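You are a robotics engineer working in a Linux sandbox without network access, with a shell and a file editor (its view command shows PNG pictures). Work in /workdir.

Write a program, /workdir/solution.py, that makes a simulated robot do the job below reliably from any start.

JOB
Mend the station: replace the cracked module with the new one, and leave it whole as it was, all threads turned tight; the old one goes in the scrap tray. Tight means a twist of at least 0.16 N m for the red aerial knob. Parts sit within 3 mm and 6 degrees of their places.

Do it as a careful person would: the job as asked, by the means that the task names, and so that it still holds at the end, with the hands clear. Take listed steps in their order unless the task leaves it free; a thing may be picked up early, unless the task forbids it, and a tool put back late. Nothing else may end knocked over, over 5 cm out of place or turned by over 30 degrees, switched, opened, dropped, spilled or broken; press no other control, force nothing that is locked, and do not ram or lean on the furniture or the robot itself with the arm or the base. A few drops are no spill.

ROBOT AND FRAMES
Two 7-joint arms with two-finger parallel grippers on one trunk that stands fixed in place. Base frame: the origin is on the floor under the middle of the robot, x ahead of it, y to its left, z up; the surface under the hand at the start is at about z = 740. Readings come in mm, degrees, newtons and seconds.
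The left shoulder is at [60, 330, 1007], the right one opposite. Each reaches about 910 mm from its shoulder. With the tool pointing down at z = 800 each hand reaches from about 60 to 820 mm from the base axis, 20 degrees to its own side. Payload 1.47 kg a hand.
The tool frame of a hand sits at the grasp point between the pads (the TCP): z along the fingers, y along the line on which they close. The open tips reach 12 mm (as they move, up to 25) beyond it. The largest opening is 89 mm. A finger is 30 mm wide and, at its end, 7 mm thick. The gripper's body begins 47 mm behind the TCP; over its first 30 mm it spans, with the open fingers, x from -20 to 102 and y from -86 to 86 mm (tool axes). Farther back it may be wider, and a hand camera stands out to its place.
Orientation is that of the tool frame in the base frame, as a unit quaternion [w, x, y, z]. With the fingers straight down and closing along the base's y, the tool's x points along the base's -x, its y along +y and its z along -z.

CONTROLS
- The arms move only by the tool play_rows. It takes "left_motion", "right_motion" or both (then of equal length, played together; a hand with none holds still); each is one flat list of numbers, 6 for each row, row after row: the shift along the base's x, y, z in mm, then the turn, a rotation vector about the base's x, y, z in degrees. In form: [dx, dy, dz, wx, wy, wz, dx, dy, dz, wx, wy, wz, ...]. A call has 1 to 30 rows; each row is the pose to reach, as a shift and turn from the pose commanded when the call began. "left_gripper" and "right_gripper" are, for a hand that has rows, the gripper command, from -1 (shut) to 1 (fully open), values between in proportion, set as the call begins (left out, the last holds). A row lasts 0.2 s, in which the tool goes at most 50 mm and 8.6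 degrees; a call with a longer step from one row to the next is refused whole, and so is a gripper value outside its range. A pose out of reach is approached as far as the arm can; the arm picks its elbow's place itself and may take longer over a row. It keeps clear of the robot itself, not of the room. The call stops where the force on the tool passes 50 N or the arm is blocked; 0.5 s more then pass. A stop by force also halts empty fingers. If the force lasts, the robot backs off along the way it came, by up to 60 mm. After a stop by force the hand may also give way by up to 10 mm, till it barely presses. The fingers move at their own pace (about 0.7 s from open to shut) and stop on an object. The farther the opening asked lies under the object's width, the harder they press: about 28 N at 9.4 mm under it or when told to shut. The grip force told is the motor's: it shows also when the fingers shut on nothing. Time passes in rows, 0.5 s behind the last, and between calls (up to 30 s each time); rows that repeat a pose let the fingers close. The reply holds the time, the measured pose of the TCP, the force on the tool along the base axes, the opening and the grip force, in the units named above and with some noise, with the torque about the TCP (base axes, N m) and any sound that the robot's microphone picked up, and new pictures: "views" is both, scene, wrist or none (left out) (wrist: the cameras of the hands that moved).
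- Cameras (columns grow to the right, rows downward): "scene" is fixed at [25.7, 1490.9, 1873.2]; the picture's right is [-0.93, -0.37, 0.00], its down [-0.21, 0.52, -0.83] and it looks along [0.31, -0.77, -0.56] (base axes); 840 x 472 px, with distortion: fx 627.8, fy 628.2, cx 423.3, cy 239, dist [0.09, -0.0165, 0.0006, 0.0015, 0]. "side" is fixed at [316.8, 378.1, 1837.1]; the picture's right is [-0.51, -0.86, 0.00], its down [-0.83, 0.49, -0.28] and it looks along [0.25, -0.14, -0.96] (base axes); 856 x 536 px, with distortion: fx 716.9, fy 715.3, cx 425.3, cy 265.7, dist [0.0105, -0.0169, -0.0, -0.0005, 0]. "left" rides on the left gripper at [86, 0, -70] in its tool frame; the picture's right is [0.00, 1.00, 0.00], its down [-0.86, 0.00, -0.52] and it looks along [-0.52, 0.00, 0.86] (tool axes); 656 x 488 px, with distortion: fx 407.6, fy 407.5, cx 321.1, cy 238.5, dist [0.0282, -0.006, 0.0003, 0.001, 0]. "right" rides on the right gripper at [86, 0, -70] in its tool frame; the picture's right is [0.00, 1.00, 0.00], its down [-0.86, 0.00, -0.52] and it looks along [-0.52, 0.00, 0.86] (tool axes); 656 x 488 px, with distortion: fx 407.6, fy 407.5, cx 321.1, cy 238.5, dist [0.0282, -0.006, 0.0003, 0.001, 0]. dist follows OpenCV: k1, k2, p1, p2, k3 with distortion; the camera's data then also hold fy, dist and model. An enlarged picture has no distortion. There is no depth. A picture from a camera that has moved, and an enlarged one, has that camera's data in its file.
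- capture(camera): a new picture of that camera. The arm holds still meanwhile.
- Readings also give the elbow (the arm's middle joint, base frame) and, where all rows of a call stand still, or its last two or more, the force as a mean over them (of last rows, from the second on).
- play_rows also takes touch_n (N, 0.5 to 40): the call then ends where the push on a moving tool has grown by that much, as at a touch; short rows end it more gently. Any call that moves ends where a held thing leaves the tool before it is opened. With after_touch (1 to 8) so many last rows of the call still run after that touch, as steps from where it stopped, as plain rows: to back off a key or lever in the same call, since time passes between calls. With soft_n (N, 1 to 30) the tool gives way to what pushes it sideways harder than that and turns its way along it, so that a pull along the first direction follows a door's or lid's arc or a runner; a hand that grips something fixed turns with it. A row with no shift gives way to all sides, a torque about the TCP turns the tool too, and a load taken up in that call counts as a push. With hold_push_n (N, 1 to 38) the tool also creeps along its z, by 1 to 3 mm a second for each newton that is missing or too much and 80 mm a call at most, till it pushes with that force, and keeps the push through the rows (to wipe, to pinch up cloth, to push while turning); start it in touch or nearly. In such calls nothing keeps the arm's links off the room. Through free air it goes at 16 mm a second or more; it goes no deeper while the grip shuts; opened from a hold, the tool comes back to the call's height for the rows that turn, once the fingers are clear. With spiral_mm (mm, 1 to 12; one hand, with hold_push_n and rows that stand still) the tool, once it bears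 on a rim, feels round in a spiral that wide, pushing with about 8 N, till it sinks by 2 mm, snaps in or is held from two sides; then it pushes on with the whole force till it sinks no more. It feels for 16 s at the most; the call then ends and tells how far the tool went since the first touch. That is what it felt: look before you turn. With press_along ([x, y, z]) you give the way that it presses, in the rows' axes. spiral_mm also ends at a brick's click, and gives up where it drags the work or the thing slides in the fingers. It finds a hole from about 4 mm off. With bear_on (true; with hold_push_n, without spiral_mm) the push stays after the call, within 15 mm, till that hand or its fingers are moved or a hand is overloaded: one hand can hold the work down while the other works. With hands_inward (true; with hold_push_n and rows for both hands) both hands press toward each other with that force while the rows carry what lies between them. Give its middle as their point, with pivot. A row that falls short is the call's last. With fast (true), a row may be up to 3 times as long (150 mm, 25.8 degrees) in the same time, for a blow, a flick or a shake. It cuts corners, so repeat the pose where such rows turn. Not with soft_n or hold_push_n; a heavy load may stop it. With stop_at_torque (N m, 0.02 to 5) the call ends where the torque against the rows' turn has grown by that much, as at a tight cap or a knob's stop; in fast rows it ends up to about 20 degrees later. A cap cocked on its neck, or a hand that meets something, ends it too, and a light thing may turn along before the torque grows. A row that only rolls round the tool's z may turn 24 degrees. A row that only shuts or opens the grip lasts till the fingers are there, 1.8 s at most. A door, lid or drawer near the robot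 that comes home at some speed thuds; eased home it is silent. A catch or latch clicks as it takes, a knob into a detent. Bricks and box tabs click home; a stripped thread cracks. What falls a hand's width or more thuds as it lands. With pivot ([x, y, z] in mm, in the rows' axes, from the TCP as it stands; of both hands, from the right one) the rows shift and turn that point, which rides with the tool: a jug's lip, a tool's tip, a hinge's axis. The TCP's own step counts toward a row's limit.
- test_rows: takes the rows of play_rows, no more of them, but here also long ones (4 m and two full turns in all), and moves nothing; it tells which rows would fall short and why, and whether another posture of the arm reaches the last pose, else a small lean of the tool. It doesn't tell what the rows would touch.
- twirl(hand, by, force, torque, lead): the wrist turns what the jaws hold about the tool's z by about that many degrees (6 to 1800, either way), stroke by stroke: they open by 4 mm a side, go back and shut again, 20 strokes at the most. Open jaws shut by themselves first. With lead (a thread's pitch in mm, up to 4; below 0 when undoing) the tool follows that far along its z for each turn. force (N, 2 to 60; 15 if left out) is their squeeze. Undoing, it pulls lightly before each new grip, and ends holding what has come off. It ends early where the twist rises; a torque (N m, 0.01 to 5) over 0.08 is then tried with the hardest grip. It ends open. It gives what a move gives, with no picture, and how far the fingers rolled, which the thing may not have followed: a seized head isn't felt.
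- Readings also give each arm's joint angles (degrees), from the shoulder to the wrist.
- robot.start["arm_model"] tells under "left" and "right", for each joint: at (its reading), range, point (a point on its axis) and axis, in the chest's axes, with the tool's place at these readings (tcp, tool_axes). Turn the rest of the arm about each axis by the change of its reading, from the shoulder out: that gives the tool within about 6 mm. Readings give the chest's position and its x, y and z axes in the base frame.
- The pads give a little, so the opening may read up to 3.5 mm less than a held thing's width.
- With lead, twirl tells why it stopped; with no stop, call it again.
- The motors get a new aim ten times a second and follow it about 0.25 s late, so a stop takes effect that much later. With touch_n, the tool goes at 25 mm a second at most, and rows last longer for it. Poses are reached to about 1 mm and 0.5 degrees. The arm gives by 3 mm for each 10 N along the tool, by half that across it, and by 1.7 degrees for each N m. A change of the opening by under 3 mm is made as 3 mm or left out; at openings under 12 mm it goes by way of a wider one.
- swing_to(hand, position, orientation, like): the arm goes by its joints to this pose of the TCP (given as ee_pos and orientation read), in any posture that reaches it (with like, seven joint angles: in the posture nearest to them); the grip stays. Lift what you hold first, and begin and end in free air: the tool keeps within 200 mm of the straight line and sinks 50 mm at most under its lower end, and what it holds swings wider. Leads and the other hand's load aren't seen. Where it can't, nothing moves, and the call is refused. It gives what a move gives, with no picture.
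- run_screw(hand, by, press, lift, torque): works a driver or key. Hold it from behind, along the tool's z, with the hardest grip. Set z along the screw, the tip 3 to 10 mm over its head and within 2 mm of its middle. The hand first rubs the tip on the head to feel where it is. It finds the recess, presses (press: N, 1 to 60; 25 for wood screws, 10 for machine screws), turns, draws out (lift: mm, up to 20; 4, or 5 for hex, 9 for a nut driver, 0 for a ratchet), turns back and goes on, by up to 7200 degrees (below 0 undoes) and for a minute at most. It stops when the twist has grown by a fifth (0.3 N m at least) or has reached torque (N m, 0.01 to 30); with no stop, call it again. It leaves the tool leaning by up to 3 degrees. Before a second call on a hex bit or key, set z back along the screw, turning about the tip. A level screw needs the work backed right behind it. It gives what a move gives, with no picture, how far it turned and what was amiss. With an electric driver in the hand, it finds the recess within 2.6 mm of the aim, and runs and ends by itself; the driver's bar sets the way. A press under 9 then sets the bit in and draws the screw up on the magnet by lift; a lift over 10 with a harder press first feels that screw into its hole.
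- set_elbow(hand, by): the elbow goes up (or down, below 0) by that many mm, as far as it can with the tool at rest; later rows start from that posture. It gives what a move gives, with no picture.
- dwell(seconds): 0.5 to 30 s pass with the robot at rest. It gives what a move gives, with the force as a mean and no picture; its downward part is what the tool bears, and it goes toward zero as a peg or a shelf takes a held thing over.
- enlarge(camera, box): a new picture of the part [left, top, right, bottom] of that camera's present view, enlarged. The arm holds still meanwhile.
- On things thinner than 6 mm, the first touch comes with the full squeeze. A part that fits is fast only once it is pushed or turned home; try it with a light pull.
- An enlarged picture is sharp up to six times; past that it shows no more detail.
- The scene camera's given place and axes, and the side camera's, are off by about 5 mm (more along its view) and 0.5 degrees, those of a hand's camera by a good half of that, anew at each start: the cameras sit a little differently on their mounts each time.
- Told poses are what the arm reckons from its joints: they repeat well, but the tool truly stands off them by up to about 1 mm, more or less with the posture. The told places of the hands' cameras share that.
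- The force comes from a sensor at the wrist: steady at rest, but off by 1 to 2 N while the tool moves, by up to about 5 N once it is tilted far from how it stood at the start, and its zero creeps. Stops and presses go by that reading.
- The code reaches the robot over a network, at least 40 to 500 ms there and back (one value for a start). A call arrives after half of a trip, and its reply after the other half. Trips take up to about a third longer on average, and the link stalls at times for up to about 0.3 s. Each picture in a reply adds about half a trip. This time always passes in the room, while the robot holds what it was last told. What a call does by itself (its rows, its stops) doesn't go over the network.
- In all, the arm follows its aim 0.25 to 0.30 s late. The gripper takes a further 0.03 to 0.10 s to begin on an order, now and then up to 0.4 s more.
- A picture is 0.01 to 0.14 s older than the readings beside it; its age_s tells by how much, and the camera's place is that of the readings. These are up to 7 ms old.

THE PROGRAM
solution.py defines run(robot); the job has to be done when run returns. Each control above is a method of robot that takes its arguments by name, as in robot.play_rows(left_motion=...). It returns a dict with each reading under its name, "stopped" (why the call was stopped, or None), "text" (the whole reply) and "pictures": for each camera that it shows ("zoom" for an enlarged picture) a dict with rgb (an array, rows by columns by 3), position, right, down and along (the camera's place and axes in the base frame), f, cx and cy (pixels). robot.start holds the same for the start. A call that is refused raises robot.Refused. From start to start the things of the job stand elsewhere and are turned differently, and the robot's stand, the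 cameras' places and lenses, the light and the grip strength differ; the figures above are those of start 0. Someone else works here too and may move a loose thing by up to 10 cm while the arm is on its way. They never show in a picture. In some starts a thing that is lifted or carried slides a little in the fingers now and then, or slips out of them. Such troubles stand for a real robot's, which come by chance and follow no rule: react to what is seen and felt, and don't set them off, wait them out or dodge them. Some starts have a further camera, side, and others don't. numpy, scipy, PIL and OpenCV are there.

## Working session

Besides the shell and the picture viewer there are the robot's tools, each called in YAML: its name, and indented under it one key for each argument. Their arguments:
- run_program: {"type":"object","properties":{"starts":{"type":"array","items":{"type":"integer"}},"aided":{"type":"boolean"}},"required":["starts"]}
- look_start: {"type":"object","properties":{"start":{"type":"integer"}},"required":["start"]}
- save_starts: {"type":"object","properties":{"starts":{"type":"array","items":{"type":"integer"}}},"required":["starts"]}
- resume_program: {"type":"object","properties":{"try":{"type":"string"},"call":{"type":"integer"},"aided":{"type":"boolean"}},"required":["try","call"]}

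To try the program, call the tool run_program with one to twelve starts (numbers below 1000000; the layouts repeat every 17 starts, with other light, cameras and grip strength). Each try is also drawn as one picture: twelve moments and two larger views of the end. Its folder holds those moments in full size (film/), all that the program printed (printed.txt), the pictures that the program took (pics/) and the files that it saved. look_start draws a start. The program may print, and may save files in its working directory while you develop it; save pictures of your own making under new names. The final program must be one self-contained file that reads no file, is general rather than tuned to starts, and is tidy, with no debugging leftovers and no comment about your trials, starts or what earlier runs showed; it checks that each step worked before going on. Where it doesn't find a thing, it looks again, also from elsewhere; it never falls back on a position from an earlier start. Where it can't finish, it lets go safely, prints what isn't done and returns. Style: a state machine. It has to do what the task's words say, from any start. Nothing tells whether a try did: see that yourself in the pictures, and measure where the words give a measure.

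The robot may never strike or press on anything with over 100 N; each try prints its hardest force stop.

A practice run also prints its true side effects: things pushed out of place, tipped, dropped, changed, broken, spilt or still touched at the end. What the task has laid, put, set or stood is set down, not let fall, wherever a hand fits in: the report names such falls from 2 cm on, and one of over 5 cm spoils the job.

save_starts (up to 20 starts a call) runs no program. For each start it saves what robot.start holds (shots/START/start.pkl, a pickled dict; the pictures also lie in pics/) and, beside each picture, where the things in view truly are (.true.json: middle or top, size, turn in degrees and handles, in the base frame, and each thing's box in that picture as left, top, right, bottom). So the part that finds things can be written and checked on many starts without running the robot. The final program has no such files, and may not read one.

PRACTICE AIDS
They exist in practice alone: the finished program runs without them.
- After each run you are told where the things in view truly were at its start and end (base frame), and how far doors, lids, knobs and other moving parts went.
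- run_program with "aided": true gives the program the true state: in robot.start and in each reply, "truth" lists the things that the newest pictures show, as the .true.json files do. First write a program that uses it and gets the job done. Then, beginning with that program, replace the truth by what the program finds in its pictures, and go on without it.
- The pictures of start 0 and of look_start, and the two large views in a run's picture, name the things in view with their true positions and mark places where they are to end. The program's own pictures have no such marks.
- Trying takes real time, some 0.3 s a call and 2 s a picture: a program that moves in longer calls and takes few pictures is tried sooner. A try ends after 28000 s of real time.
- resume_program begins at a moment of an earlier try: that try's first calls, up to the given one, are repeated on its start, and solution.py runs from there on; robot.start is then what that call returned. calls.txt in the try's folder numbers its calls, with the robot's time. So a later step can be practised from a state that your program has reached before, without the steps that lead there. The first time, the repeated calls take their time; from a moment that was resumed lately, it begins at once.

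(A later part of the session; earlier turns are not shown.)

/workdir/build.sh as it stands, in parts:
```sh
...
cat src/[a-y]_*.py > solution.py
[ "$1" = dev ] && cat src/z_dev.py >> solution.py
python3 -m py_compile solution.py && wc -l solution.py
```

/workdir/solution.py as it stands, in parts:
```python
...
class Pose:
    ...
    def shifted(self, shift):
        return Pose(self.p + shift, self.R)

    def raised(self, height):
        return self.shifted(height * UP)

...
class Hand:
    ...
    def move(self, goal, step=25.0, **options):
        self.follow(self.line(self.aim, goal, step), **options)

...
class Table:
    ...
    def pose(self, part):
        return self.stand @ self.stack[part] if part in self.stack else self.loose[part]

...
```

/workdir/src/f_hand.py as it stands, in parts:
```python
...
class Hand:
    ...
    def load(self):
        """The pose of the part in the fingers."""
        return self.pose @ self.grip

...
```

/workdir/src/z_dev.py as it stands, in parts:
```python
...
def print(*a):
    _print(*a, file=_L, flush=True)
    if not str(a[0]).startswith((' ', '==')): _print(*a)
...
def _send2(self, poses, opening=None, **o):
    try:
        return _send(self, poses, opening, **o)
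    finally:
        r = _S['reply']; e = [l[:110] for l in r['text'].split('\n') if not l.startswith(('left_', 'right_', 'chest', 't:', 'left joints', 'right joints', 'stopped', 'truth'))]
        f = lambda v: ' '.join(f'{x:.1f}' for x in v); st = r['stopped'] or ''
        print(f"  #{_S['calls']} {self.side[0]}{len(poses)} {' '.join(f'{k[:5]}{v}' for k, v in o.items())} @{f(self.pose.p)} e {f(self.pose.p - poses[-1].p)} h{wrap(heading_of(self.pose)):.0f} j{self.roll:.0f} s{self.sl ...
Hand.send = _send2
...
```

run_program:
  starts: [0,1,2,3]
  aided: true

```text
start 0: the program ran to its end; ended at 640 s after 245 calls; force stops 0; side effects: none; picture: runs/025_start0/film.png
truly, at the start (base frame, mm): station stand middle [615.0, 272.0, 840.0], turned -93.0 degrees; engine module middle [615.0, 272.0, 795.0], turned -93.0 degrees; new module middle [461.0, 126.0, 768.0], turned -102.0 degrees; habitat ring middle [615.0, 272.0, 860.0], turned -93.0 degrees; crew module middle [615.0, 272.0, 889.0], turned -93.0 degrees; solar array middle [615.0, 272.0, 912.0], turned -93.0 degrees; red aerial knob middle [615.0, 272.0, 938.0], turned -93.0 degrees; cracked module middle [615.0, 272.0, 826.0], turned -93.0 degrees; scrap tray top [569.0, -28.0, 752.0], turned -89.0 degrees
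truly, at the end (base frame, mm): station stand middle [616.0, 270.0, 840.0], turned -91.0 degrees; engine module middle [616.0, 270.0, 795.0], turned -91.0 degrees; new module middle [616.0, 270.0, 826.0], turned -102.0 degrees; habitat ring middle [616.0, 270.0, 859.0], turned -91.0 degrees; crew module middle [616.0, 270.0, 889.0], turned -91.0 degrees; solar array middle [616.0, 270.0, 912.0], turned -91.0 degrees; red aerial knob middle [616.0, 270.0, 938.0], turned -173.0 degrees; cracked module middle [571.0, -31.0, 772.0], turned -91.0 degrees; scrap tray top [570.0, -29.0, 752.0], turned -89.0 degrees
The knob is turned to 0.27 N m
The station is mended
END robot time 640.2 real 687.6763505935669 calls 245

start 1: the program ran to its end; ended at 553 s after 204 calls; force stops 0; side effects: none; picture: runs/025_start1/film.png
truly, at the start (base frame, mm): station stand middle [561.0, 235.0, 840.0], turned -134.0 degrees; engine module middle [561.0, 235.0, 795.0], turned -134.0 degrees; new module middle [567.0, -20.0, 768.0], turned 91.0 degrees; habitat ring middle [561.0, 235.0, 859.0], turned -134.0 degrees; crew module middle [561.0, 235.0, 889.0], turned -134.0 degrees; solar array middle [561.0, 235.0, 912.0], turned -134.0 degrees; red aerial knob middle [561.0, 235.0, 938.0], turned -134.0 degrees; cracked module middle [561.0, 235.0, 826.0], turned -134.0 degrees; scrap tray top [566.0, -143.0, 752.0], turned -91.0 degrees; scrap tray middle [566.0, -143.0, 761.0], turned -91.0 degrees
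truly, at the end (base frame, mm): station stand middle [561.0, 235.0, 840.0], turned -134.0 degrees; engine module middle [561.0, 235.0, 795.0], turned -134.0 degrees; new module middle [567.0, -20.0, 768.0], turned 91.0 degrees; habitat ring middle [652.0, 385.0, 762.0], turned 91.0 degrees; crew module middle [652.0, 114.0, 761.0], turned -134.0 degrees; solar array middle [382.0, 401.0, 750.0], turned -91.0 degrees; red aerial knob middle [381.0, 235.0, 756.0], turned 94.0 degrees; cracked module middle [567.0, -144.0, 772.0], turned -135.0 degrees; scrap tray top [566.0, -143.0, 752.0], turned -91.0 degrees
Setback in take_off: the left arm falls short of its aim
Setback in fetch_for_rod: the left arm falls short of its aim
Setback in fetch_for_rod: the left arm falls short of its aim
Setback in fetch_for_rod: the left arm falls short of its aim
Setback in fetch_for_rod: the left arm falls short of its aim
Setback in fetch_for_rod: the left arm falls short of its aim
Setback in fetch_for_rod: the left arm falls short of its aim
Setback in fetch_for_rod: the left arm falls short of its aim
Setback in fetch_for_rod: the left arm falls short of its aim
Setback in fetch_for_rod: the left arm falls short of its aim
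Setback in fetch_for_rod: the left arm falls short of its aim
Setback in fetch_for_rod: the left arm falls short of its aim
Setback in fetch_for_rod: the left arm falls short of its aim
Setback in fetch_for_rod: the left arm falls short of its aim
Setback in fetch_for_rod: the left arm falls short of its aim
Not done: the new module is not in its place; the habitat ring is not in its place; the crew module is not in its place; the solar array is not in its place; the aerial knob is not in its place; the knob is not turned tight
END robot time 552.6 real 506.20165276527405 calls 204

start 2: the program ran to its end; ended at 428 s after 169 calls; force stops 0; side effects: none; picture: runs/025_start2/film.png
truly, at the start (base frame, mm): station stand middle [550.0, 320.0, 840.0], turned -67.0 degrees; engine module middle [550.0, 320.0, 795.0], turned -67.0 degrees; new module middle [379.0, 34.0, 760.0], turned -33.0 degrees; habitat ring middle [550.0, 320.0, 859.0], turned -67.0 degrees; crew module middle [550.0, 320.0, 889.0], turned -67.0 degrees; solar array middle [550.0, 320.0, 912.0], turned -67.0 degrees; red aerial knob middle [550.0, 320.0, 938.0], turned -67.0 degrees; cracked module middle [550.0, 320.0, 826.0], turned -67.0 degrees; scrap tray top [571.0, -12.0, 752.0], turned -88.0 degrees; scrap tray middle [571.0, -12.0, 761.0], turned -88.0 degrees; station board middle [595.0, 279.0, 744.0], turned -88.0 degrees
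truly, at the end (base frame, mm): station stand middle [550.0, 319.0, 840.0], turned -66.0 degrees; engine module middle [550.0, 319.0, 795.0], turned -66.0 degrees; new module middle [379.0, 34.0, 760.0], turned -33.0 degrees; habitat ring middle [576.0, 491.0, 762.0], turned -66.0 degrees; crew module middle [592.0, 175.0, 761.0], turned 144.0 degrees; solar array middle [351.0, 341.0, 750.0], turned -88.0 degrees; red aerial knob middle [501.0, 176.0, 764.0], turned -72.0 degrees; cracked module middle [567.0, -16.0, 772.0], turned -66.0 degrees; scrap tray top [570.0, -12.0, 752.0], turned -88.0 degrees
Setback in fetch_to_move: no hand can get at the new module
Setback in fetch_to_move: no hand can get at the new module
Setback in fetch_to_move: no hand can get at the new module
Setback in fetch_to_move: no hand can get at the new module
Setback in fetch_to_move: no hand can get at the new module
Setback in fetch_to_move: no hand can get at the new module
Setback in fetch_to_move: no hand can get at the new module
Setback in fetch_to_move: no hand can get at the new module
Setback in fetch_to_move: no hand can get at the new module
Setback in fetch_to_move: no hand can get at the new module
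Setback in fetch_to_move: no hand can get at the new module
Setback in fetch_to_move: no hand can get at the new module
Setback in fetch_to_move: no hand can get at the new module
Setback in fetch_to_move: no hand can get at the new module
Setback in fetch_to_move: no hand can get at the new module
Not done: the new module is not in its place; the habitat ring is not in its place; the crew module is not in its place; the solar array is not in its place; the aerial knob is not in its place; the knob is not turned tight
END robot time 427.9 real 438.761501789093 calls 169

start 3: the program ran to its end; ended at 390 s after 151 calls; force stops 0; side effects: none; picture: runs/025_start3/film.png
truly, at the start (base frame, mm): station stand middle [606.0, 121.0, 840.0], turned -67.0 degrees; engine module middle [606.0, 121.0, 795.0], turned -67.0 degrees; new module middle [477.0, -34.0, 765.0], turned 28.0 degrees; habitat ring middle [606.0, 121.0, 859.0], turned -67.0 degrees; crew module middle [606.0, 121.0, 889.0], turned -67.0 degrees; solar array middle [606.0, 121.0, 912.0], turned -67.0 degrees; red aerial knob middle [606.0, 121.0, 938.0], turned -67.0 degrees; cracked module middle [606.0, 121.0, 826.0], turned -67.0 degrees; scrap tray top [621.0, -122.0, 752.0], turned -87.0 degrees
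truly, at the end (base frame, mm): station stand middle [606.0, 121.0, 840.0], turned -67.0 degrees; engine module middle [606.0, 121.0, 795.0], turned -67.0 degrees; new module middle [477.0, -34.0, 765.0], turned 28.0 degrees; habitat ring middle [606.0, 295.0, 762.0], turned -67.0 degrees; crew module middle [350.0, 55.0, 753.0], turned -67.0 degrees; solar array middle [380.0, 265.0, 750.0], turned -67.0 degrees; red aerial knob middle [409.0, 113.0, 756.0], turned -102.0 degrees; cracked module middle [384.0, -170.0, 760.0], turned -100.0 degrees; scrap tray top [621.0, -122.0, 752.0], turned -87.0 degrees; scrap tray middle [621.0, -122.0, 761.0], turned -87.0 degrees
Setback in scrap: the left arm falls short of its aim
Setback in park: the left arm falls short of its aim
Setback in park: the left arm falls short of its aim
Setback in park: the left arm falls short of its aim
Setback in park: the left arm falls short of its aim
Setback in park: the left arm falls short of its aim
Setback in park: the left arm falls short of its aim
Setback in park: the left arm falls short of its aim
Setback in park: the left arm falls short of its aim
Setback in park: the left arm falls short of its aim
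Setback in park: the left arm falls short of its aim
Setback in park: the left arm falls short of its aim
Setback in park: the left arm falls short of its aim
Setback in park: the left arm falls short of its aim
Setback in park: the left arm falls short of its aim
Not done: the new module is not in its place; the habitat ring is not in its place; the crew module is not in its place; the solar array is not in its place; the aerial knob is not in its place; the cracked module is not in the tray; the knob is not turned tight
Setback in give_up: the left arm falls short of its aim
END robot time 390.1 real 414.98719668388367 calls 151
```

```bash
cd /workdir; for s in 1 3; do echo "--- $s"; sed 's/  */ /g' runs/025_start$s/log.txt | grep -B9 -A3 -m2 'Setback' | cut -c1-220; done
```

```text
--- 1
 view 22 (call 103) habit ring [651, 384, 817, 91, 0]
 fit v22 habitat1 q0.82 p0.8 @649.8 384.0 803.3 y-88.7 l0.3 mv -0.7 -1.2 0.2 r -0.1 0.1 -0.2 | T -1.1 0.0 -0.5 y0.3 l0
 #104 l1 @646.0 390.4 824.0 e 0.1 -0.3 0.0 h-44 j73 s202 w30.7 P 0.4 0.1 -0.1 T0.1 
 #105 l14 touch3 @646.4 390.3 782.9 e 0.5 -0.4 10.9 h-44 j69 s201 w30.7 P 0.7 0.0 0.7 T0.11 TOUCH 
 #106 l2 @646.4 390.3 782.9 e 0.0 0.0 0.0 h-44 j69 s201 w46.4 P 0.3 -0.4 0.5 T0.13 
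 #107 l3 @646.0 390.2 837.8 e -0.4 -0.1 -0.1 h-44 j75 s201 w46.4 P 0.7 -0.1 0.5 T0.09 
== take_off cracked module t=280 call 107
 #108 l30 @607.3 325.6 1004.5 e 21.4 40.1 -0.5 h-157 j17 s1 w89.0 P 1.4 0.9 0.6 T0.0 ['left hand out of reach, approached as far as the arm can: row 21 (row 21: the arm is stretched; short by 2.0 m']
 #109 l10 @602.8 321.8 1003.6 e 16.9 36.3 -1.4 h-163 j11 s1 w89.0 P 1.5 0.6 0.8 T-0.01 ['left hand out of reach, approached as far as the arm can: row 2 (row 2: the arm is stretched; short by 4.0 mm ']
Setback in take_off: the left arm falls short of its aim
== recover cracked module t=286 call 109
 #110 l3 @590.5 322.0 1004.8 e -0.3 0.0 -0.2 h-163 j5 s11 w89.0 P 1.6 0.6 0.7 T-0.02 
== measure_station cracked module t=287 call 110
--
 fit v29 cracked1 q0.89 p1.0 @564.9 -141.9 836.1 y0.4 l0.6 mv -0.0 -0.4 0.4 r -0.4 0.3 -0.0 | T 1.1 1.1 -0.9 y134.4 l0
 fit v29 scrap1 q0.92 p0.9 @568.1 -142.3 744.9 y90.0 l1.2 mv 2.6 -0.8 -2.8 r 1.1 0.0 0.3 | T 2.3 0.7 -3.1 y1.0 l0
 #130 l2 @561.0 -146.2 823.1 e 0.1 -0.5 -0.2 h29 j-81 s62 w44.5 P 0.1 -0.5 -0.2 T0.0 
 #131 l14 touch3 @560.4 -146.1 785.1 e -0.5 -0.4 13.8 h29 j-79 s62 w44.5 P 0.4 -0.6 0.7 T0.01 TOUCH 
 #132 l2 @560.4 -146.1 785.1 e 0.0 0.0 0.0 h29 j-79 s62 w60.8 P 0.4 -0.4 0.4 T0.0 
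 #133 l3 @560.3 -146.2 839.5 e -0.1 -0.1 -0.6 h29 j-82 s62 w60.8 P 0.5 -0.2 0.0 T-0.01 
== fetch_for_rod new module t=340 call 133
 #134 l30 @561.2 -134.8 1003.8 e -9.4 -114.8 -1.2 h45 j-87 s0 w89.0 P 0.4 0.1 0.3 T-0.03 ['left hand out of reach, approached as far as the arm can: row 8 (row 8: the arm is stretched; short by 4.0 mm ']
 #135 l23 @560.6 -133.8 1004.8 e -10.0 -113.8 -0.2 h46 j-87 s1 w89.0 P 0.7 0.0 0.2 T-0.02 ['left hand out of reach, approached as far as the arm can: row 1 (row 1: the arm is stretched; short by 5.0 mm ']
Setback in fetch_for_rod: the left arm falls short of its aim
== recover new module t=344 call 135
 #136 l3 @552.0 -126.3 1004.2 e 0.2 -0.7 -0.8 h46 j-83 s11 w89.0 P 0.4 0.0 0.3 T-0.02 
== find_part new module t=346 call 136
--- 3
 fit v23 stand3 q0.75 p1.0 @606.3 120.8 748.0 y0.0 l0.0 mv 0.1 -0.6 0.0 r 0.0 0.0 0.0 | T 0.3 -0.2 0.5 y67.0 l0
 #110 l3 @608.0 126.7 894.7 e -0.5 -1.1 0.2 h-110 j82 s115 w66.1 P 0.0 -0.6 -0.1 T0.0 
 #111 l12 touch3 @608.3 127.3 839.5 e -0.2 -0.5 0.0 h-110 j81 s122 w66.1 P 0.2 0.0 0.0 T0.0 
 #112 l2 @608.0 127.2 839.2 e -0.5 -0.6 -0.3 h-110 j81 s122 w44.8 P 0.0 -0.1 -0.1 T0.02 
 #113 l30 touch4.0 @608.3 127.5 958.9 e -0.2 -0.3 0.5 h-110 j85 s100 w44.8 P -0.1 -0.3 -0.1 T0.01 
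 #114 l5 touch4.0 @608.7 127.7 978.2 e 0.2 -0.1 -0.0 h-110 j86 s94 w44.8 P 0.0 -0.2 -0.2 T0.01 
== scrap cracked module t=304 call 114
 #115 l12 @618.3 -85.7 1005.0 e -4.5 30.0 137.9 h-110 j118 s25 w44.8 P -0.1 -0.2 -0.3 T0.01 ['left hand out of reach, approached as far as the arm can: row 8 (row 8: joint 1 at its end (1 is at the should']
 #116 l8 @622.6 -113.1 875.2 e -0.2 2.6 8.1 h-110 j119 s37 w44.8 P 0.0 0.0 0.0 T0.02 ['left hand out of reach, approached as far as the arm can: row 8 (row 8: joint 1 at its end (1 is at the should']
Setback in scrap: the left arm falls short of its aim
== recover cracked module t=308 call 116
== park cracked module t=308 call 116
 #117 l30 @623.6 -111.5 889.5 e 174.6 43.5 -115.5 h-110 j119 s35 w44.8 P -0.3 -0.2 0.0 T0.04 ['left hand out of reach, approached as far as the arm can: row 1 (row 1: joint 1 at its end (1 is at the should']
 #118 l23 @574.8 -123.1 923.3 e 125.8 31.9 -81.7 h-62 j175 s151 w44.8 P 1.0 -0.4 -0.1 T-0.06 ['left hand out of reach, approached as far as the arm can: row 7 (row 7: joint 1, 7 at its end (1 is at the sho']
Setback in park: the left arm falls short of its aim
== recover cracked module t=312 call 118
== park cracked module t=312 call 118
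 #119 l30 @539.4 -131.7 1004.7 e 81.2 19.7 -0.3 h-121 j117 s43 w44.8 P 0.3 -0.2 0.1 T0.0 ['left hand out of reach, approached as far as the arm can: row 12 (row 12: joint 1 at its end (1 is at the shou']
```

```bash
cd /workdir && sed 's/  */ /g' runs/025_start0/log.txt | grep -E '^==|fit|Setback|view.*\[' | cut -c1-150
```

```text
== survey t=0 call 0
== measure_station t=10 call 2
 fit v3 stand6 q0.59 p0.5 @616.9 266.4 747.8 y0.0 l0.2 mv -0.0 -0.4 -0.2 r -0.2 -0.0 0.0 | T 1.8 -5.2 0.3 y93.0 l0
 fit v3 solar1 q0.76 p1.0 @616.7 267.1 902.5 y87.3 l0.2 mv -0.0 0.1 0.7 r 0.0 0.0 0.3 | T 1.7 -4.8 0.5 y0.3 l0
 fit v3 habitat1 q0.76 p0.8 @616.9 266.8 846.2 y87.2 l0.2 mv 0.1 0.1 0.3 r 0.0 0.0 0.2 | T 1.8 -5.1 -0.6 y0.2 l0
 fit v3 stand7 q0.74 p0.6 @617.0 266.4 748.1 y0.0 l0.3 mv 0.1 -0.0 0.3 r -0.0 -0.0 0.0 | T 1.8 -5.2 0.6 y93.0 l0
 fit v4 stand7 q0.75 p0.6 @616.9 266.3 748.5 y0.0 l0.3 mv -0.1 -0.0 0.3 r -0.0 0.0 -0.0 | T 1.8 -5.1 1.0 y93.0 l0
 fit v5 stand7 q0.76 p0.5 @611.9 269.2 748.2 y0.0 l0.3 mv -5.0 2.9 0.1 r 0.1 0.3 0.0 | T -2.8 -2.5 0.7 y93.0 l0
 fit v6 stand7 q0.77 p0.5 @615.2 274.2 748.6 y-0.0 l0.2 mv -1.8 7.8 0.5 r 0.4 0.0 -0.0 | T 0.1 1.9 1.1 y93.0 l0
 fit v7 stand7 q0.74 p0.6 @619.9 271.2 748.6 y-0.0 l0.3 mv 3.0 4.9 0.4 r 0.3 -0.2 -0.0 | T 4.4 -0.8 1.1 y93.0 l0
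 fit v4 habitat1 q0.77 p0.8 @616.0 270.4 845.8 y87.3 l0.0 mv 0.1 -0.1 -0.2 r 0.0 0.0 0.0 | T 1.0 -1.6 -0.9 y0.3 l0
 fit v5 habitat1 q0.85 p0.9 @615.8 270.4 845.7 y87.3 l0.0 mv -0.0 -0.0 -0.3 r 0.0 0.0 0.0 | T 0.8 -1.6 -1.0 y0.3 l0
 fit v6 habitat1 q0.78 p0.9 @615.9 270.4 846.0 y87.5 l0.0 mv 0.1 -0.0 0.0 r 0.0 0.0 0.2 | T 0.9 -1.6 -0.7 y0.5 l0
 fit v7 habitat1 q0.80 p0.8 @615.8 270.3 845.9 y87.1 l0.0 mv -0.1 -0.1 -0.1 r 0.0 0.0 -0.1 | T 0.8 -1.7 -0.8 y0.1 l0
 fit v4 solar1 q0.75 p1.0 @615.9 270.5 902.4 y87.4 l0.0 mv 0.0 0.1 0.4 r 0.0 0.0 0.0 | T 0.9 -1.5 0.4 y0.4 l0
 fit v5 solar1 q0.68 p0.7 @615.7 270.4 902.0 y87.3 l0.0 mv -0.1 -0.1 -0.1 r 0.0 0.0 -0.0 | T 0.7 -1.6 -0.0 y0.3 l0
 fit v6 solar1 q0.73 p0.5 @615.8 270.4 902.2 y87.3 l0.0 mv -0.0 -0.1 0.2 r 0.0 0.0 -0.0 | T 0.8 -1.6 0.2 y0.3 l0
 fit v7 solar1 q0.72 p1.0 @615.8 270.4 902.3 y87.3 l0.0 mv -0.1 -0.1 0.3 r 0.0 0.0 -0.0 | T 0.8 -1.6 0.3 y0.3 l0
== find_part scrap tray t=37 call 12
 fit v8 scrap1 q0.85 p1.0 @570.8 -29.8 746.9 y89.7 l3.0 mv 6.5 1.4 -1.1 r -1.2 2.8 -0.3 | T 2.5 -1.5 -1.1 y-1.3 l0
== find_part new module t=49 call 14
 fit v9 new1 q0.50 p1.0 @472.4 130.7 750.4 y-1.7 l22.7 mv 5.2 10.0 2.4 r 10.9 -19.9 0.3 | T 4.7 0.9 0.9 y100.3 l0
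 fit v9 new1 q0.76 p1.0 @461.3 124.4 748.1 y-0.0 l0.0 mv -1.7 -0.5 3.1 r 0.0 -0.0 -0.0 | T 0.3 -1.6 0.1 y102.0 l0
 fit v9 new1 q0.36 p1.0 @466.2 82.0 746.4 y-1.7 l16.0 mv 1.2 2.5 1.4 r 6.5 -14.6 -0.8 | T 0.2 -46.3 -2.3 y100.3 l0
 fit v9 new1 q0.30 p1.0 @574.2 222.5 745.5 y-0.0 l2.1 mv -0.4 1.4 0.5 r 1.9 0.8 -0.0 | T 113.5 95.8 -2.5 y102.0 l0
== unscrew aerial knob t=54 call 16
 fit v10 stand7 q0.72 p0.6 @616.0 270.4 748.0 y0.0 l0.0 mv 0.2 -0.1 0.0 r 0.0 0.0 0.0 | T 1.0 -1.6 0.5 y93.0 l0
== park aerial knob t=163 call 53
 view 11 (call 55) stati stand [615, 270, 840, -91, 0]; engin modul [615, 270, 795, -91, 0]; habit ring [615, 270, 859, -91, 0]; crew modul [615, 270,
 fit v11 aerial1 q0.71 p1.0 @500.0 355.0 799.6 y-47.7 l2.5 mv 0.5 0.7 3.3 r 0.5 2.5 0.0 | T 1.6 -1.4 -0.9 y126.3 l0
== measure_station aerial knob t=174 call 59
 view 12 (call 61) aeria knob [499, 356, 764, -174, 0]
 fit v12 stand5 q0.58 p0.2 @616.0 268.9 748.0 y0.0 l0.0 mv 0.1 -0.6 0.0 r -0.0 -0.0 0.0 | T 1.0 -1.1 0.5 y91.0 l0
 fit v12 solar1 q0.77 p1.0 @616.0 268.9 902.2 y89.8 l0.0 mv 0.1 0.0 0.1 r 0.0 -0.0 -0.5 | T 1.0 -1.1 0.2 y-0.2 l0
 fit v12 habitat1 q0.75 p0.8 @616.0 268.9 846.0 y89.6 l0.0 mv 0.1 -0.0 -0.1 r 0.0 -0.0 -0.6 | T 1.0 -1.1 0.2 y0.6 l0
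 fit v12 stand6 q0.77 p0.5 @616.1 268.8 748.1 y0.0 l0.1 mv 0.1 -0.1 0.1 r -0.0 -0.0 -0.0 | T 1.0 -1.1 0.6 y91.0 l0
 fit v13 stand6 q0.76 p0.5 @616.2 268.8 748.0 y-0.0 l0.0 mv 0.1 -0.0 -0.1 r -0.0 0.0 -0.0 | T 1.2 -1.1 0.5 y91.0 l0
 fit v14 stand6 q0.79 p0.4 @616.2 268.7 748.0 y0.0 l0.1 mv 0.1 -0.1 -0.1 r -0.0 -0.1 0.0 | T 1.0 -1.1 0.5 y91.0 l0
 fit v15 stand6 q0.75 p0.4 @616.1 268.6 748.0 y0.0 l0.1 mv 0.0 -0.2 -0.1 r 0.0 -0.0 -0.0 | T 1.0 -1.4 0.5 y91.0 l0
 fit v16 stand6 q0.77 p0.4 @616.1 268.3 748.0 y0.0 l0.1 mv -0.0 -0.5 -0.1 r -0.0 0.0 -0.0 | T 1.1 -1.5 0.5 y91.0 l0
 fit v13 habitat1 q0.77 p0.8 @616.2 268.8 845.7 y89.6 l0.0 mv 0.2 0.1 -0.3 r 0.0 0.0 0.0 | T 1.2 -1.2 -0.0 y0.6 l0
 fit v14 habitat1 q0.86 p0.8 @615.9 268.8 845.8 y89.6 l0.0 mv -0.1 0.1 -0.2 r 0.0 0.0 -0.0 | T 0.9 -1.2 0.0 y0.6 l0
 fit v15 habitat1 q0.77 p0.9 @615.9 268.7 845.8 y89.6 l0.0 mv -0.1 -0.0 -0.2 r 0.0 0.0 -0.0 | T 0.9 -1.3 0.1 y0.6 l0
 fit v16 habitat1 q0.79 p0.8 @616.1 268.5 845.8 y89.6 l0.0 mv 0.1 -0.2 -0.2 r 0.0 0.0 -0.1 | T 1.1 -1.5 0.1 y0.6 l0
 fit v13 solar1 q0.74 p1.0 @616.1 269.0 902.1 y89.8 l0.0 mv 0.1 0.2 0.1 r 0.0 0.0 0.0 | T 1.1 -1.0 0.1 y-0.2 l0
 fit v14 solar1 q0.71 p0.8 @615.9 268.9 902.0 y89.8 l0.0 mv -0.2 0.1 -0.0 r 0.0 0.0 -0.0 | T 0.9 -1.1 -0.0 y-0.2 l0
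 fit v15 solar1 q0.74 p0.6 @615.9 268.6 902.0 y89.8 l0.0 mv -0.1 -0.1 0.0 r 0.0 0.0 -0.0 | T 0.9 -1.4 0.0 y-0.2 l0
 fit v16 solar1 q0.73 p1.0 @616.1 268.6 902.0 y89.8 l0.0 mv 0.1 -0.2 0.0 r 0.0 0.0 0.0 | T 1.1 -1.4 0.0 y-0.2 l0
== take_off solar array t=200 call 69
 fit v17 stand6 q0.79 p0.3 @615.8 268.8 748.0 y0.0 l0.0 mv -0.3 0.1 0.0 r 0.0 0.0 0.0 | T 0.8 -1.2 0.5 y91.0 l0
== park solar array t=221 call 75
 view 18 (call 77) solar array [380, 265, 805, -90, 0]
 fit v18 solar1 q0.73 p0.7 @381.0 263.2 795.0 y89.9 l0.4 mv 0.3 -1.2 0.0 r 0.3 -0.3 -0.1 | T 0.9 -1.8 -0.0 y-0.1 l0
== take_off crew module t=233 call 81
 view 19 (call 83) solar array [380, 266, 750, -90, 0]
 fit v19 stand5 q0.82 p0.6 @616.1 268.7 748.0 y0.0 l0.0 mv 0.1 -0.0 0.0 r 0.0 0.0 0.0 | T 1.1 -1.3 0.5 y91.0 l0
== park crew module t=248 call 87
 view 20 (call 89) crew modul [619, 116, 816, -91, 0]
 fit v20 crew1 q0.93 p1.0 @619.8 115.3 803.0 y-0.1 l0.5 mv -0.2 -0.1 -0.1 r 0.4 -0.1 -0.0 | T 0.7 -0.7 0.0 y90.9 l0
== take_off habitat ring t=260 call 93
 view 21 (call 95) crew modul [619, 116, 761, -91, 0]
 fit v21 stand4 q0.87 p0.6 @616.1 268.8 748.0 y0.0 l0.0 mv 0.1 0.1 0.0 r 0.0 0.0 0.0 | T 1.1 -1.2 0.5 y91.0 l0
== park habitat ring t=278 call 99
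 view 22 (call 101) habit ring [621, 446, 814, -90, 0]
 fit v22 habitat1 q0.87 p0.8 @621.6 445.0 800.2 y89.7 l0.4 mv 1.7 1.2 1.5 r 0.1 -0.4 -0.2 | T 0.7 -0.9 -0.6 y-0.3 l0
== take_off cracked module t=290 call 105
 view 23 (call 107) habit ring [620, 447, 762, -90, 0]
 fit v23 stand3 q0.85 p1.0 @615.6 268.4 748.0 y0.0 l0.0 mv -0.4 -0.3 0.0 r 0.0 0.0 0.0 | T 0.6 -1.6 0.5 y91.0 l0
== scrap cracked module t=310 call 112
 view 24 (call 114) crack modul [571, -29, 856, -91, 0]
 fit v24 cracked1 q0.93 p1.0 @571.4 -29.7 835.6 y-0.4 l0.4 mv 0.2 0.9 0.3 r 0.1 -0.0 0.0 | T 0.3 -0.8 -0.4 y90.6 l0
 fit v24 scrap1 q0.83 p0.8 @571.5 -32.6 745.9 y90.2 l1.2 mv 0.7 -2.8 -1.0 r 1.7 -1.7 0.4 | T 2.8 -3.7 -2.1 y-0.8 l0
== fetch_for_rod new module t=322 call 118
 view 25 (call 120) crack modul [571, -31, 772, -91, 0]
 fit v25 new1 q0.90 p1.0 @461.6 124.2 748.0 y-0.0 l0.1 mv 0.3 -0.2 -0.2 r -0.1 0.1 -0.0 | T 0.7 -0.8 -0.0 y102.0 l0
== thread_on new module t=336 call 124
 view 26 (call 126) new modul [616, 269, 978, -102, 0]
 fit v26 new1 q0.92 p1.0 @617.1 268.2 958.4 y0.2 l0.1 mv -0.7 1.3 -0.3 r 0.0 0.3 0.0 | T 1.0 -0.9 0.4 y102.2 l0
 fit v26 stand2 q0.81 p0.0 @615.8 268.2 748.0 y0.0 l0.0 mv -0.2 -0.6 0.0 r 0.0 0.0 0.0 | T 0.8 -1.8 0.5 y91.0 l0
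== check_seat new module t=354 call 132
 view 27 (call 135) new modul [616, 270, 826, -102, 0]
 fit v27 stand3 q0.80 p0.2 @616.1 268.7 748.0 y0.0 l0.0 mv 0.1 0.0 0.0 r 0.0 0.0 0.0 | T 1.1 -1.3 0.5 y91.0 l0
 fit v27 new1 q0.86 p0.8 @616.2 268.7 806.0 y-0.0 l0.0 mv 0.2 0.0 0.0 r 0.0 0.0 0.0 | T 0.2 -1.3 0.0 y102.0 l0
== fetch_for_rod habitat ring t=358 call 135
 fit v28 habitat1 q0.84 p0.8 @620.5 445.2 748.0 y89.7 l0.1 mv -0.1 -0.1 0.0 r -0.1 0.0 -0.0 | T 0.5 -1.8 -0.7 y-0.3 l0
== thread_on habitat ring t=372 call 141
 view 29 (call 143) habit ring [614, 270, 972, -91, 0]
 fit v29 habitat1 q0.89 p0.8 @615.4 269.0 958.4 y89.6 l0.4 mv 0.3 0.4 -0.4 r -0.0 -0.1 0.1 | T 1.3 -1.0 -0.4 y0.6 l0
 fit v29 stand3 q0.69 p0.2 @616.4 268.9 748.0 y0.0 l0.0 mv 0.4 0.2 0.0 r 0.0 0.0 0.0 | T 1.4 -1.1 0.5 y91.0 l0
== check_seat habitat ring t=389 call 148
 view 30 (call 151) habit ring [615, 270, 859, -91, 0]
 fit v30 stand4 q0.78 p0.6 @616.0 269.0 748.0 y0.0 l0.0 mv -0.0 0.3 0.0 r 0.0 0.0 0.0 | T 1.0 -1.0 0.5 y91.0 l0
 fit v30 habitat1 q0.85 p0.6 @616.2 268.8 845.7 y89.7 l0.0 mv 0.2 0.1 -0.3 r 0.0 0.0 0.1 | T 1.2 -1.2 -0.1 y0.7 l0
== fetch_for_rod crew module t=392 call 151
 fit v31 crew1 q0.89 p0.6 @619.6 114.6 748.2 y-0.1 l0.1 mv 0.1 -0.1 0.2 r -0.0 0.1 -0.0 | T 0.6 -1.4 0.2 y90.9 l0
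== thread_on crew module t=412 call 158
 view 32 (call 160) crew modul [615, 269, 971, -91, 1]
 fit v32 crew1 q0.93 p1.0 @616.1 268.2 958.1 y-0.1 l0.5 mv 0.7 0.4 0.6 r 0.6 0.1 0.0 | T 1.0 -0.9 0.1 y90.9 l1
 fit v32 stand4 q0.76 p1.0 @616.4 268.7 748.0 y0.0 l0.0 mv 0.4 -0.0 0.0 r 0.0 0.0 0.0 | T 1.4 -1.3 0.5 y91.0 l0
== check_seat crew module t=427 call 165
 view 33 (call 168) crew modul [616, 270, 889, -91, 0]
 fit v33 stand5 q0.78 p0.9 @616.4 268.8 748.0 y0.0 l0.0 mv 0.4 0.1 0.0 r 0.0 0.0 0.0 | T 1.4 -1.2 0.5 y91.0 l0
 fit v33 crew1 q0.90 p0.9 @616.4 269.0 875.8 y-0.1 l0.0 mv 0.4 0.2 -0.2 r 0.0 0.0 0.0 | T 0.4 -1.0 -0.2 y90.9 l0
== fetch_for_rod solar array t=430 call 168
 fit v34 solar1 q0.79 p0.9 @380.9 264.6 740.1 y89.9 l0.3 mv -0.1 0.1 0.1 r 0.1 0.3 -0.0 | T 0.9 -1.4 0.1 y-0.1 l0
== thread_on solar array t=442 call 174
 view 35 (call 176) solar array [616, 270, 964, -89, 1]
 fit v35 solar1 q0.78 p0.5 @616.6 268.7 954.7 y90.7 l1.4 mv -0.0 -0.5 3.5 r -1.5 0.0 -0.9 | T 0.8 -1.2 0.7 y-0.3 l1
 fit v35 stand5 q0.68 p0.1 @616.3 268.7 748.0 y0.0 l0.0 mv 0.3 -0.0 0.0 r 0.0 0.0 0.0 | T 1.3 -1.3 0.5 y91.0 l0
== check_seat solar array t=456 call 181
 view 36 (call 184) solar array [615, 270, 912, -90, 0]
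 fit v36 stand6 q0.72 p0.4 @616.0 268.7 748.0 y0.0 l0.0 mv -0.0 0.0 0.0 r 0.0 0.0 0.0 | T 1.0 -1.3 0.5 y91.0 l0
 fit v36 solar1 q0.80 p0.7 @615.9 268.5 902.2 y89.8 l0.0 mv -0.1 -0.2 0.2 r 0.0 0.0 -0.1 | T 0.9 -1.5 0.2 y-0.2 l0
== fetch_for_rod aerial knob t=459 call 184
 fit v37 aerial1 q0.81 p1.0 @499.6 355.6 748.0 y-47.7 l0.8 mv -0.5 0.3 0.0 r 0.7 0.4 0.0 | T 0.7 -0.6 0.5 y126.3 l0
== thread_on aerial knob t=478 call 191
 view 38 (call 193) aeria knob [615, 270, 975, -163, 1]
 fit v38 aerial1 q0.71 p1.0 @615.5 268.8 957.3 y-36.3 l1.4 mv 0.0 -0.2 0.2 r 1.1 0.6 -0.0 | T 0.9 -1.1 -1.2 y126.7 l1
 fit v38 stand6 q0.68 p0.5 @615.9 269.0 748.0 y0.0 l0.0 mv -0.2 0.3 0.0 r 0.0 0.0 0.0 | T 0.9 -1.0 0.5 y91.0 l0
== start_thread aerial knob t=489 call 197
== turn_home aerial knob t=500 call 203
== tighten aerial knob t=577 call 224
== measure_station aerial knob t=588 call 228
 view 39 (call 230) aeria knob [616, 270, 938, -173, 0]
 fit v39 stand6 q0.60 p0.5 @617.2 268.8 747.1 y0.0 l0.1 mv 0.2 -0.9 -0.9 r -0.1 -0.1 0.0 | T 1.1 -1.1 -0.4 y91.0 l0
 fit v39 solar1 q0.75 p1.0 @616.8 269.2 901.5 y89.4 l0.1 mv -0.1 0.2 0.4 r -0.0 0.0 -0.4 | T 0.8 -0.8 -0.5 y0.4 l0
 fit v39 habitat1 q0.72 p0.9 @617.2 268.9 845.3 y89.0 l0.1 mv 0.1 -0.0 0.2 r 0.0 0.0 -0.6 | T 1.1 -1.1 -0.4 y0.0 l0
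 fit v39 stand7 q0.70 p0.7 @617.4 268.7 747.3 y0.0 l0.2 mv 0.2 -0.1 0.2 r -0.1 -0.1 -0.0 | T 1.1 -1.1 -0.2 y91.0 l0
 fit v40 stand7 q0.73 p0.7 @617.3 268.7 747.4 y0.0 l0.3 mv -0.1 0.0 0.1 r -0.1 -0.0 0.0 | T 0.9 -1.0 -0.1 y91.0 l0
 fit v41 stand7 q0.70 p0.6 @617.1 268.8 747.5 y0.0 l0.2 mv -0.3 0.1 0.2 r -0.0 0.0 -0.0 | T 0.8 -1.0 -0.0 y91.0 l0
 fit v42 stand7 q0.71 p0.6 @617.3 268.9 747.4 y-0.0 l0.3 mv -0.1 0.2 0.1 r 0.1 -0.1 0.0 | T 0.9 -1.0 -0.1 y91.0 l0
 fit v43 stand7 q0.67 p0.7 @617.5 269.2 747.1 y-0.0 l0.2 mv 0.1 0.6 -0.2 r 0.2 -0.0 -0.0 | T 1.2 -0.8 -0.4 y91.0 l0
 fit v40 habitat1 q0.75 p0.8 @616.9 269.2 846.1 y89.0 l0.0 mv 0.1 0.1 0.1 r 0.0 0.0 -0.0 | T 0.9 -0.8 0.4 y0.0 l0
 fit v41 habitat1 q0.83 p0.8 @616.9 269.1 846.0 y89.0 l0.0 mv 0.1 -0.0 -0.0 r 0.0 0.0 -0.1 | T 0.9 -0.9 0.2 y-0.0 l0
 fit v42 habitat1 q0.82 p0.8 @616.9 269.0 845.9 y89.1 l0.0 mv 0.1 -0.1 -0.1 r 0.0 0.0 0.1 | T 0.9 -1.0 0.1 y0.1 l0
 fit v43 habitat1 q0.80 p0.8 @617.0 269.1 845.9 y89.0 l0.0 mv 0.3 0.1 -0.1 r 0.0 0.0 -0.1 | T 1.0 -0.9 0.2 y-0.0 l0
 fit v40 solar1 q0.75 p1.0 @616.5 269.4 902.4 y89.4 l0.0 mv -0.2 0.3 0.4 r 0.0 0.0 0.0 | T 0.5 -0.6 0.4 y0.4 l0
 fit v41 solar1 q0.72 p0.8 @616.5 269.2 902.4 y89.4 l0.0 mv -0.3 0.2 0.4 r 0.0 0.0 0.0 | T 0.5 -0.8 0.4 y0.4 l0
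 fit v42 solar1 q0.77 p0.6 @616.5 269.1 902.2 y89.4 l0.0 mv -0.3 -0.0 0.2 r 0.0 0.0 0.0 | T 0.5 -0.9 0.2 y0.4 l0
 fit v43 solar1 q0.72 p1.0 @616.7 269.2 902.5 y89.4 l0.0 mv -0.1 0.2 0.5 r 0.0 0.0 0.0 | T 0.7 -0.8 0.5 y0.4 l0
== inspect aerial knob t=614 call 238
 fit v44 aerial1 q0.63 p1.0 @617.1 269.1 921.1 y0.0 l0.0 mv 0.3 0.0 -0.9 r 0.0 0.0 0.0 | T 1.1 -0.9 -0.4 y173.0 l0
 fit v45 scrap1 q0.92 p0.8 @570.6 -30.6 744.0 y90.5 l1.6 mv -0.9 2.0 -1.9 r -1.0 0.5 0.3 | T 0.9 -1.5 -4.0 y-0.5 l0
 fit v45 cracked1 q0.71 p1.0 @571.5 -32.5 752.4 y-0.2 l0.1 mv 0.4 -0.2 2.5 r 0.1 0.1 0.0 | T 0.6 -1.5 0.4 y90.8 l0
== retire aerial knob t=628 call 242
```

```bash
cd /workdir && cat dev_fk.py; python3 -c "
import pickle
s=pickle.load(open('shots/0/start.pkl','rb'))
import pprint; pprint.pprint(s['arm_model'],width=200)"; grep -n -A3 -E '^#?11[4-6]|^ *11[4-6]' runs/025_start3/calls.txt | cut -c1-300 | head; sed 's/  */ /g' runs/025_start3/log.txt | grep -c .; ls runs/025_start3 | head -20
```

```text
def fk(model,q):
    pts=np.array(model['point'],float);ax=np.array(model['axis'],float);tcp=np.array(model['tcp'],float);R=np.array(model['tool_axes'],float).T
    for i in range(7):
        T=turn(unit(ax[i])*(q[i]-model['at'][i]));c=pts[i].copy()
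        pts[i+1:]=(pts[i+1:]-c)@T.T+c;ax[i+1:]=ax[i+1:]@T.T;tcp=T@(tcp-c)+c;R=T@R
    return pts+[0,0,1007],ax,Pose(tcp+[0,0,1007],R)
{'left': {'at': [-62.58, -12.98, 34.57, 92.12, 7.41, 98.56, 152.41],
          'axis': [[0.0, 0.0, -1.0], [-0.8877, 0.4604, 0.0], [0.1035, 0.1994, -0.9744], [-0.4764, 0.8699, 0.1275], [-0.8764, -0.4581, -0.1488], [-0.4632, 0.8862, -0.0001], [0.0, 0.0, 1.0]],
          'point': [[60.0, 330.0, 0.0], [60.0, 330.0, 0.0], [29.7, 271.6, 285.5], [75.5, 295.2, 295.2], [370.2, 438.0, 422.2], [370.2, 438.0, 422.2], [437.5, 473.2, 325.2]],
          'range': [[-175.0, 175.0], [-116.0, 118.0], [-175.0, 175.0], [-3.0, 181.0], [-175.0, 175.0], [-95.0, 178.0], [-175.0, 175.0]],
          'slides': [False, False, False, False, False, False, False],
          'tcp': [437.5, 473.2, 175.4],
          'tool_axes': [[-1.0, -0.0002, 0.0], [-0.0002, 1.0, 0.0], [0.0, 0.0, -1.0]]},
 'right': {'at': [44.03, -14.18, 4.2, 102.63, 1.03, 91.55, -131.88],
           'axis': [[0.0, 0.0, 1.0], [-0.695, 0.719, 0.0], [-0.1762, -0.1703, 0.9695], [-0.7442, 0.6677, -0.0179], [0.6672, 0.7444, 0.0265], [-0.7447, 0.6674, 0.0001], [-0.0005, -0.0003, -1.0]],
           'point': [[60.0, -330.0, 0.0], [60.0, -330.0, 0.0], [8.4, -379.9, 284.1], [42.2, -341.8, 296.9], [268.3, -87.5, 383.4], [268.3, -87.5, 383.4], [319.0, -30.9, 286.4]],
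           'range': [[-175.0, 175.0], [-116.0, 118.0], [-175.0, 175.0], [-3.0, 181.0], [-175.0, 175.0], [-95.0, 178.0], [-175.0, 175.0]],
           'slides': [False, False, False, False, False, False, False],
           'tcp': [318.9, -31.0, 136.6],
           'tool_axes': [[-1.0, -0.0002, 0.0005], [-0.0002, 1.0, -0.0003], [-0.0005, -0.0003, -1.0]]}}
114:114 303.6 s play_rows
115:115 306.1 s play_rows
116:116 308.4 s play_rows
117-117 309.6 s play_rows
118-118 311.9 s play_rows
119-119 315.5 s play_rows
263
calls.txt
film
film.png
log.txt
pics
printed.txt
solution.py
v1.pkl
v10.pkl
v11.pkl
v12.pkl
v13.pkl
v14.pkl
v15.pkl
v16.pkl
v17.pkl
v18.pkl
v19.pkl
v2.pkl
v20.pkl
```

```bash
cd /workdir && python3 - <<'E'
import json,glob
for s in range(17):
    T={}
    for f in glob.glob(f'shots/{s}/pics/*.true.json')+glob.glob(f'shots/{s}/*.true.json'):
        d=json.load(open(f))
        for t in (d if isinstance(d,list) else d.get('things',d)):
            if isinstance(t,dict) and 'centre' in t: T[t['name']]=t
    g=lambda n:(f"{T[n]['centre'][0]:.0f},{T[n]['centre'][1]:.0f},{T[n]['centre'][2]:.0f} y{T[n]['yaw']:.0f} t{T[n].get('tilt')}" if n in T else '-')
    print(s,'| st',g('station stand'),'| new',g('new module'),'| tray',g('scrap tray'),'| board',g('station board'))
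E
```

```text
0 | st 615,272,840 y-93 t0 | new 461,126,768 y-102 t0 | tray - | board -
1 | st 561,235,840 y-134 t0 | new 567,-20,768 y91 t0 | tray 566,-143,761 y-91 t0 | board -
2 | st 550,320,840 y-67 t0 | new 379,34,760 y-33 t0 | tray 571,-12,761 y-88 t0 | board 595,279,744 y-88 t0
3 | st 606,121,840 y-67 t0 | new 477,-34,765 y28 t14 | tray - | board -
4 | st 592,94,840 y-68 t0 | new 527,-53,768 y99 t0 | tray - | board -
5 | st 640,268,840 y-46 t0 | new 504,55,768 y141 t0 | tray - | board -
6 | st 563,133,840 y-47 t0 | new 608,-1,768 y78 t0 | tray - | board -
7 | st 705,106,840 y-106 t0 | new 606,-136,768 y-14 t0 | tray - | board -
8 | st 568,275,840 y-36 t0 | new 550,113,768 y134 t0 | tray - | board -
9 | st 709,210,840 y-60 t0 | new 491,62,760 y45 t0 | tray - | board -
10 | st 575,126,840 y-81 t0 | new 435,-146,765 y51 t14 | tray 423,-11,759 y75 t5 | board -
11 | st 610,131,840 y-125 t0 | new 469,-138,764 y-69 t11 | tray 604,-123,761 y120 t0 | board -
12 | st 588,191,840 y-106 t0 | new 434,4,766 y178 t17 | tray - | board -
13 | st 595,-5,840 y-142 t0 | new 456,-96,768 y69 t0 | tray - | board 609,30,744 y-90 t0
14 | st 690,64,840 y-117 t0 | new 421,-22,760 y-2 t0 | tray - | board -
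15 | st 606,2,840 y-87 t0 | new 574,147,768 y130 t0 | tray 516,-177,761 y175 t0 | board -
16 | st 661,163,840 y-74 t0 | new 486,-118,765 y-30 t14 | tray - | board -
```

```bash
cd /workdir && cat x_common.py; python3 - <<'E'
import re
s=open('src/z_dev.py').read()
s=s.replace("j{self.roll:.0f} s{","J{[int(a) for a in r[self.side + '_joint angles']]} s{")
s=s.replace("e = [l[:110] for","e = [l[60:190] if 'out of reach' in l else l[:110] for")
open('src/z_dev.py','w').write(s)
E
python3 x_common.py > solution.py; cat >> solution.py <<'E'

def run(robot):
    h = Hand(robot, 'left')
    print(robot.start['left_joint angles'], robot.start['left_elbow'], h.pose.p)
    r = robot.test_rows(left_motion=[0,0,30,0,0,0, 10,-240,30,0,0,0, 10,-240,-110,0,0,0])
    print({k: v for k, v in r.items() if k != 'pictures'})
    r = robot.test_rows(left_motion=[0,0,30,0,0,0, 10,-40,30,0,0,0])
    print(r['text'])
    h.move(h.aim.raised(30))
    for i in range(6):
        try: h.move(h.aim.shifted([1.5,-40,0]))
        except Setback as e: print(e)
        r = robot.dwell(seconds=0.5); print(r['left_joint angles'], r['left_elbow'], r['left_ee_pos'])
E
```

```text
for _f in ('a_head','b_shapes','c_parts','d_vision','e_fitting','f_hand'): print(open(f'src/{_f}.py').read())
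print('''
np.set_printoptions(precision=2,suppress=True,linewidth=200)
def truth(robot,names=('station stand','habitat ring','solar array','red aerial knob')):
    r=robot.capture(camera='scene');T={t['name']:t for t in r['truth'] if 'centre' in t}
    return ' | '.join(f"{n.split()[-1]} {T[n]['centre']} y{T[n]['yaw']} l{T[n].get('tilt')}" for n in names if n in T)
''')
```

resume_program:
  try: "025_start3"
  call: 114
  aided: true

```text
start 3: the program ran to its end; ended at 320 s after 16 calls; force stops 0; side effects: st cracked is still touched; picture: runs/026_start3/film.png
truly, at the start (base frame, mm): station stand middle [606.0, 121.0, 840.0], turned -67.0 degrees; engine module middle [606.0, 121.0, 795.0], turned -67.0 degrees; new module middle [477.0, -34.0, 765.0], turned 28.0 degrees; habitat ring middle [606.0, 121.0, 859.0], turned -67.0 degrees; crew module middle [606.0, 121.0, 889.0], turned -67.0 degrees; solar array middle [606.0, 121.0, 912.0], turned -67.0 degrees; red aerial knob middle [606.0, 121.0, 938.0], turned -67.0 degrees; cracked module middle [606.0, 121.0, 826.0], turned -67.0 degrees; scrap tray top [621.0, -122.0, 752.0], turned -87.0 degrees
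truly, at the end (base frame, mm): station stand middle [606.0, 121.0, 840.0], turned -67.0 degrees; engine module middle [606.0, 121.0, 795.0], turned -67.0 degrees; new module middle [477.0, -34.0, 765.0], turned 28.0 degrees; habitat ring middle [606.0, 295.0, 762.0], turned -67.0 degrees; crew module middle [350.0, 55.0, 753.0], turned -67.0 degrees; solar array middle [380.0, 265.0, 750.0], turned -67.0 degrees; red aerial knob middle [409.0, 113.0, 756.0], turned -102.0 degrees; cracked module middle [614.0, -95.0, 995.0], turned -67.0 degrees; scrap tray top [621.0, -122.0, 752.0], turned -87.0 degrees; scrap tray middle [621.0, -122.0, 761.0], turned -87.0 degrees; station board middle [642.0, 169.0, 744.0], turned -87.0 degrees; station leaflet middle [942.0, 164.0, 873.0], turned -91.0 degrees
 reaches the last pose)', 'left hand would fall short': 'row 2, 3 (row 2: joint 1 at its end (1 is at the shoulder); short by 24.0 mm and 0.0 degrees; another posture of the arm reaches the last pose)', 'truth': [{'name': 'station stand', 'centre': [606.0, 121.0, 840.0], 'size': [120.0, 120.0, 185.0], 'yaw': -67.0, 'tilt': 0, 'foot_top_z': [748.0, 933.0]}, {'name': 'engine module', 'centre': [606.0, 121.0, 795.0], 'size': [40.0, 40.0, 22.0], 'yaw': -67.0, 'tilt': 0, 'foot_top_z': [784.0, 806.0]}, {'name': 'new module', 'centre': [477.0, -34.0, 765.0], 'size': [46.0, 46.0, 40.0], 'yaw': 28.0, 'tilt': 14, 'foot_top_z': [738.0, 792.0]}, {'name': 'habitat ring', 'centre': [606.0, 295.0, 762.0], 'size': [167.0, 167.0, 33.0], 'yaw': -67.0, 'tilt': 0, 'foot_top_z': [745.0, 778.0]}, {'name': 'crew module', 'centre': [350.0, 55.0, 753.0], 'size': [36.0, 36.0, 26.0], 'yaw': -67.0, 'tilt': 0, 'foot_top_z': [740.0, 766.0]}, {'name': 'solar array', 'centre': [380.0, 265.0, 750.0], 'size':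 [208.0, 40.0, 20.0], 'yaw': -67.0, 'tilt': 0, 'foot_top_z': [740.0, 760.0]}, {'name': 'red aerial knob', 'centre': [409.0, 113.0, 756.0], 'size': [28.0, 28.0, 33.0], 'yaw': -102.0, 'tilt': 0, 'foot_top_z': [740.0, 773.0]}, {'name': 'cracked module', 'centre': [606.0, 121.0, 965.0], 'size': [46.0, 46.0, 40.0], 'yaw': -67.0, 'tilt': 0, 'foot_top_z': [945.0, 985.0]}, {'name': 'scrap tray', 'top': [621.0, -122.0, 752.0], 'size': [114.0, 94.0], 'yaw': -87.0}, {'name': 'station board', 'centre': [642.0, 169.0, 744.0], 'size': [800.0, 320.0, 8.0], 'yaw': -87.0, 'tilt': 0, 'foot_top_z': [740.0, 748.0]}, {'name': 'scrap tray', 'centre': [621.0, -122.0, 761.0], 'size': [120.0, 100.0, 26.0], 'yaw': -87.0, 'tilt': 0, 'foot_top_z': [748.0, 774.0]}, {'name': 'station leaflet', 'centre': [942.0, 164.0, 873.0], 'size': [420.0, 193.0, 265.0], 'yaw': -91.0, 'tilt': 0, 'foot_top_z': [740.0, 1005.0]}]}
every row is in reach
[153.7, -38.4, -124.7, 79.8, 4.1, 74.8, 90.5] [262.9, 383.0, 1218.2] [609.7, 87.6, 1008.2]
[158.9, -40.8, -124.9, 76.8, 2.2, 73.3, 94.5] [275.2, 367.0, 1208.8] [611.2, 47.7, 1007.9]
[164.8, -43.7, -125.4, 72.5, 0.0, 72.6, 98.3] [288.1, 348.0, 1198.1] [612.6, 7.7, 1007.7]
[172.2, -46.4, -128.1, 66.5, -0.8, 72.9, 101.2] [297.7, 321.1, 1186.0] [614.2, -32.4, 1007.9]
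[175.6, -55.5, -117.9, 58.0, -14.3, 75.2, 109.3] [318.0, 303.0, 1153.1] [616.0, -72.3, 1008.5]
the left arm falls short of its aim
[175.3, -69.6, -93.1, 52.9, -41.6, 82.1, 119.6] [339.0, 300.0, 1106.9] [616.2, -88.3, 1008.0]
```

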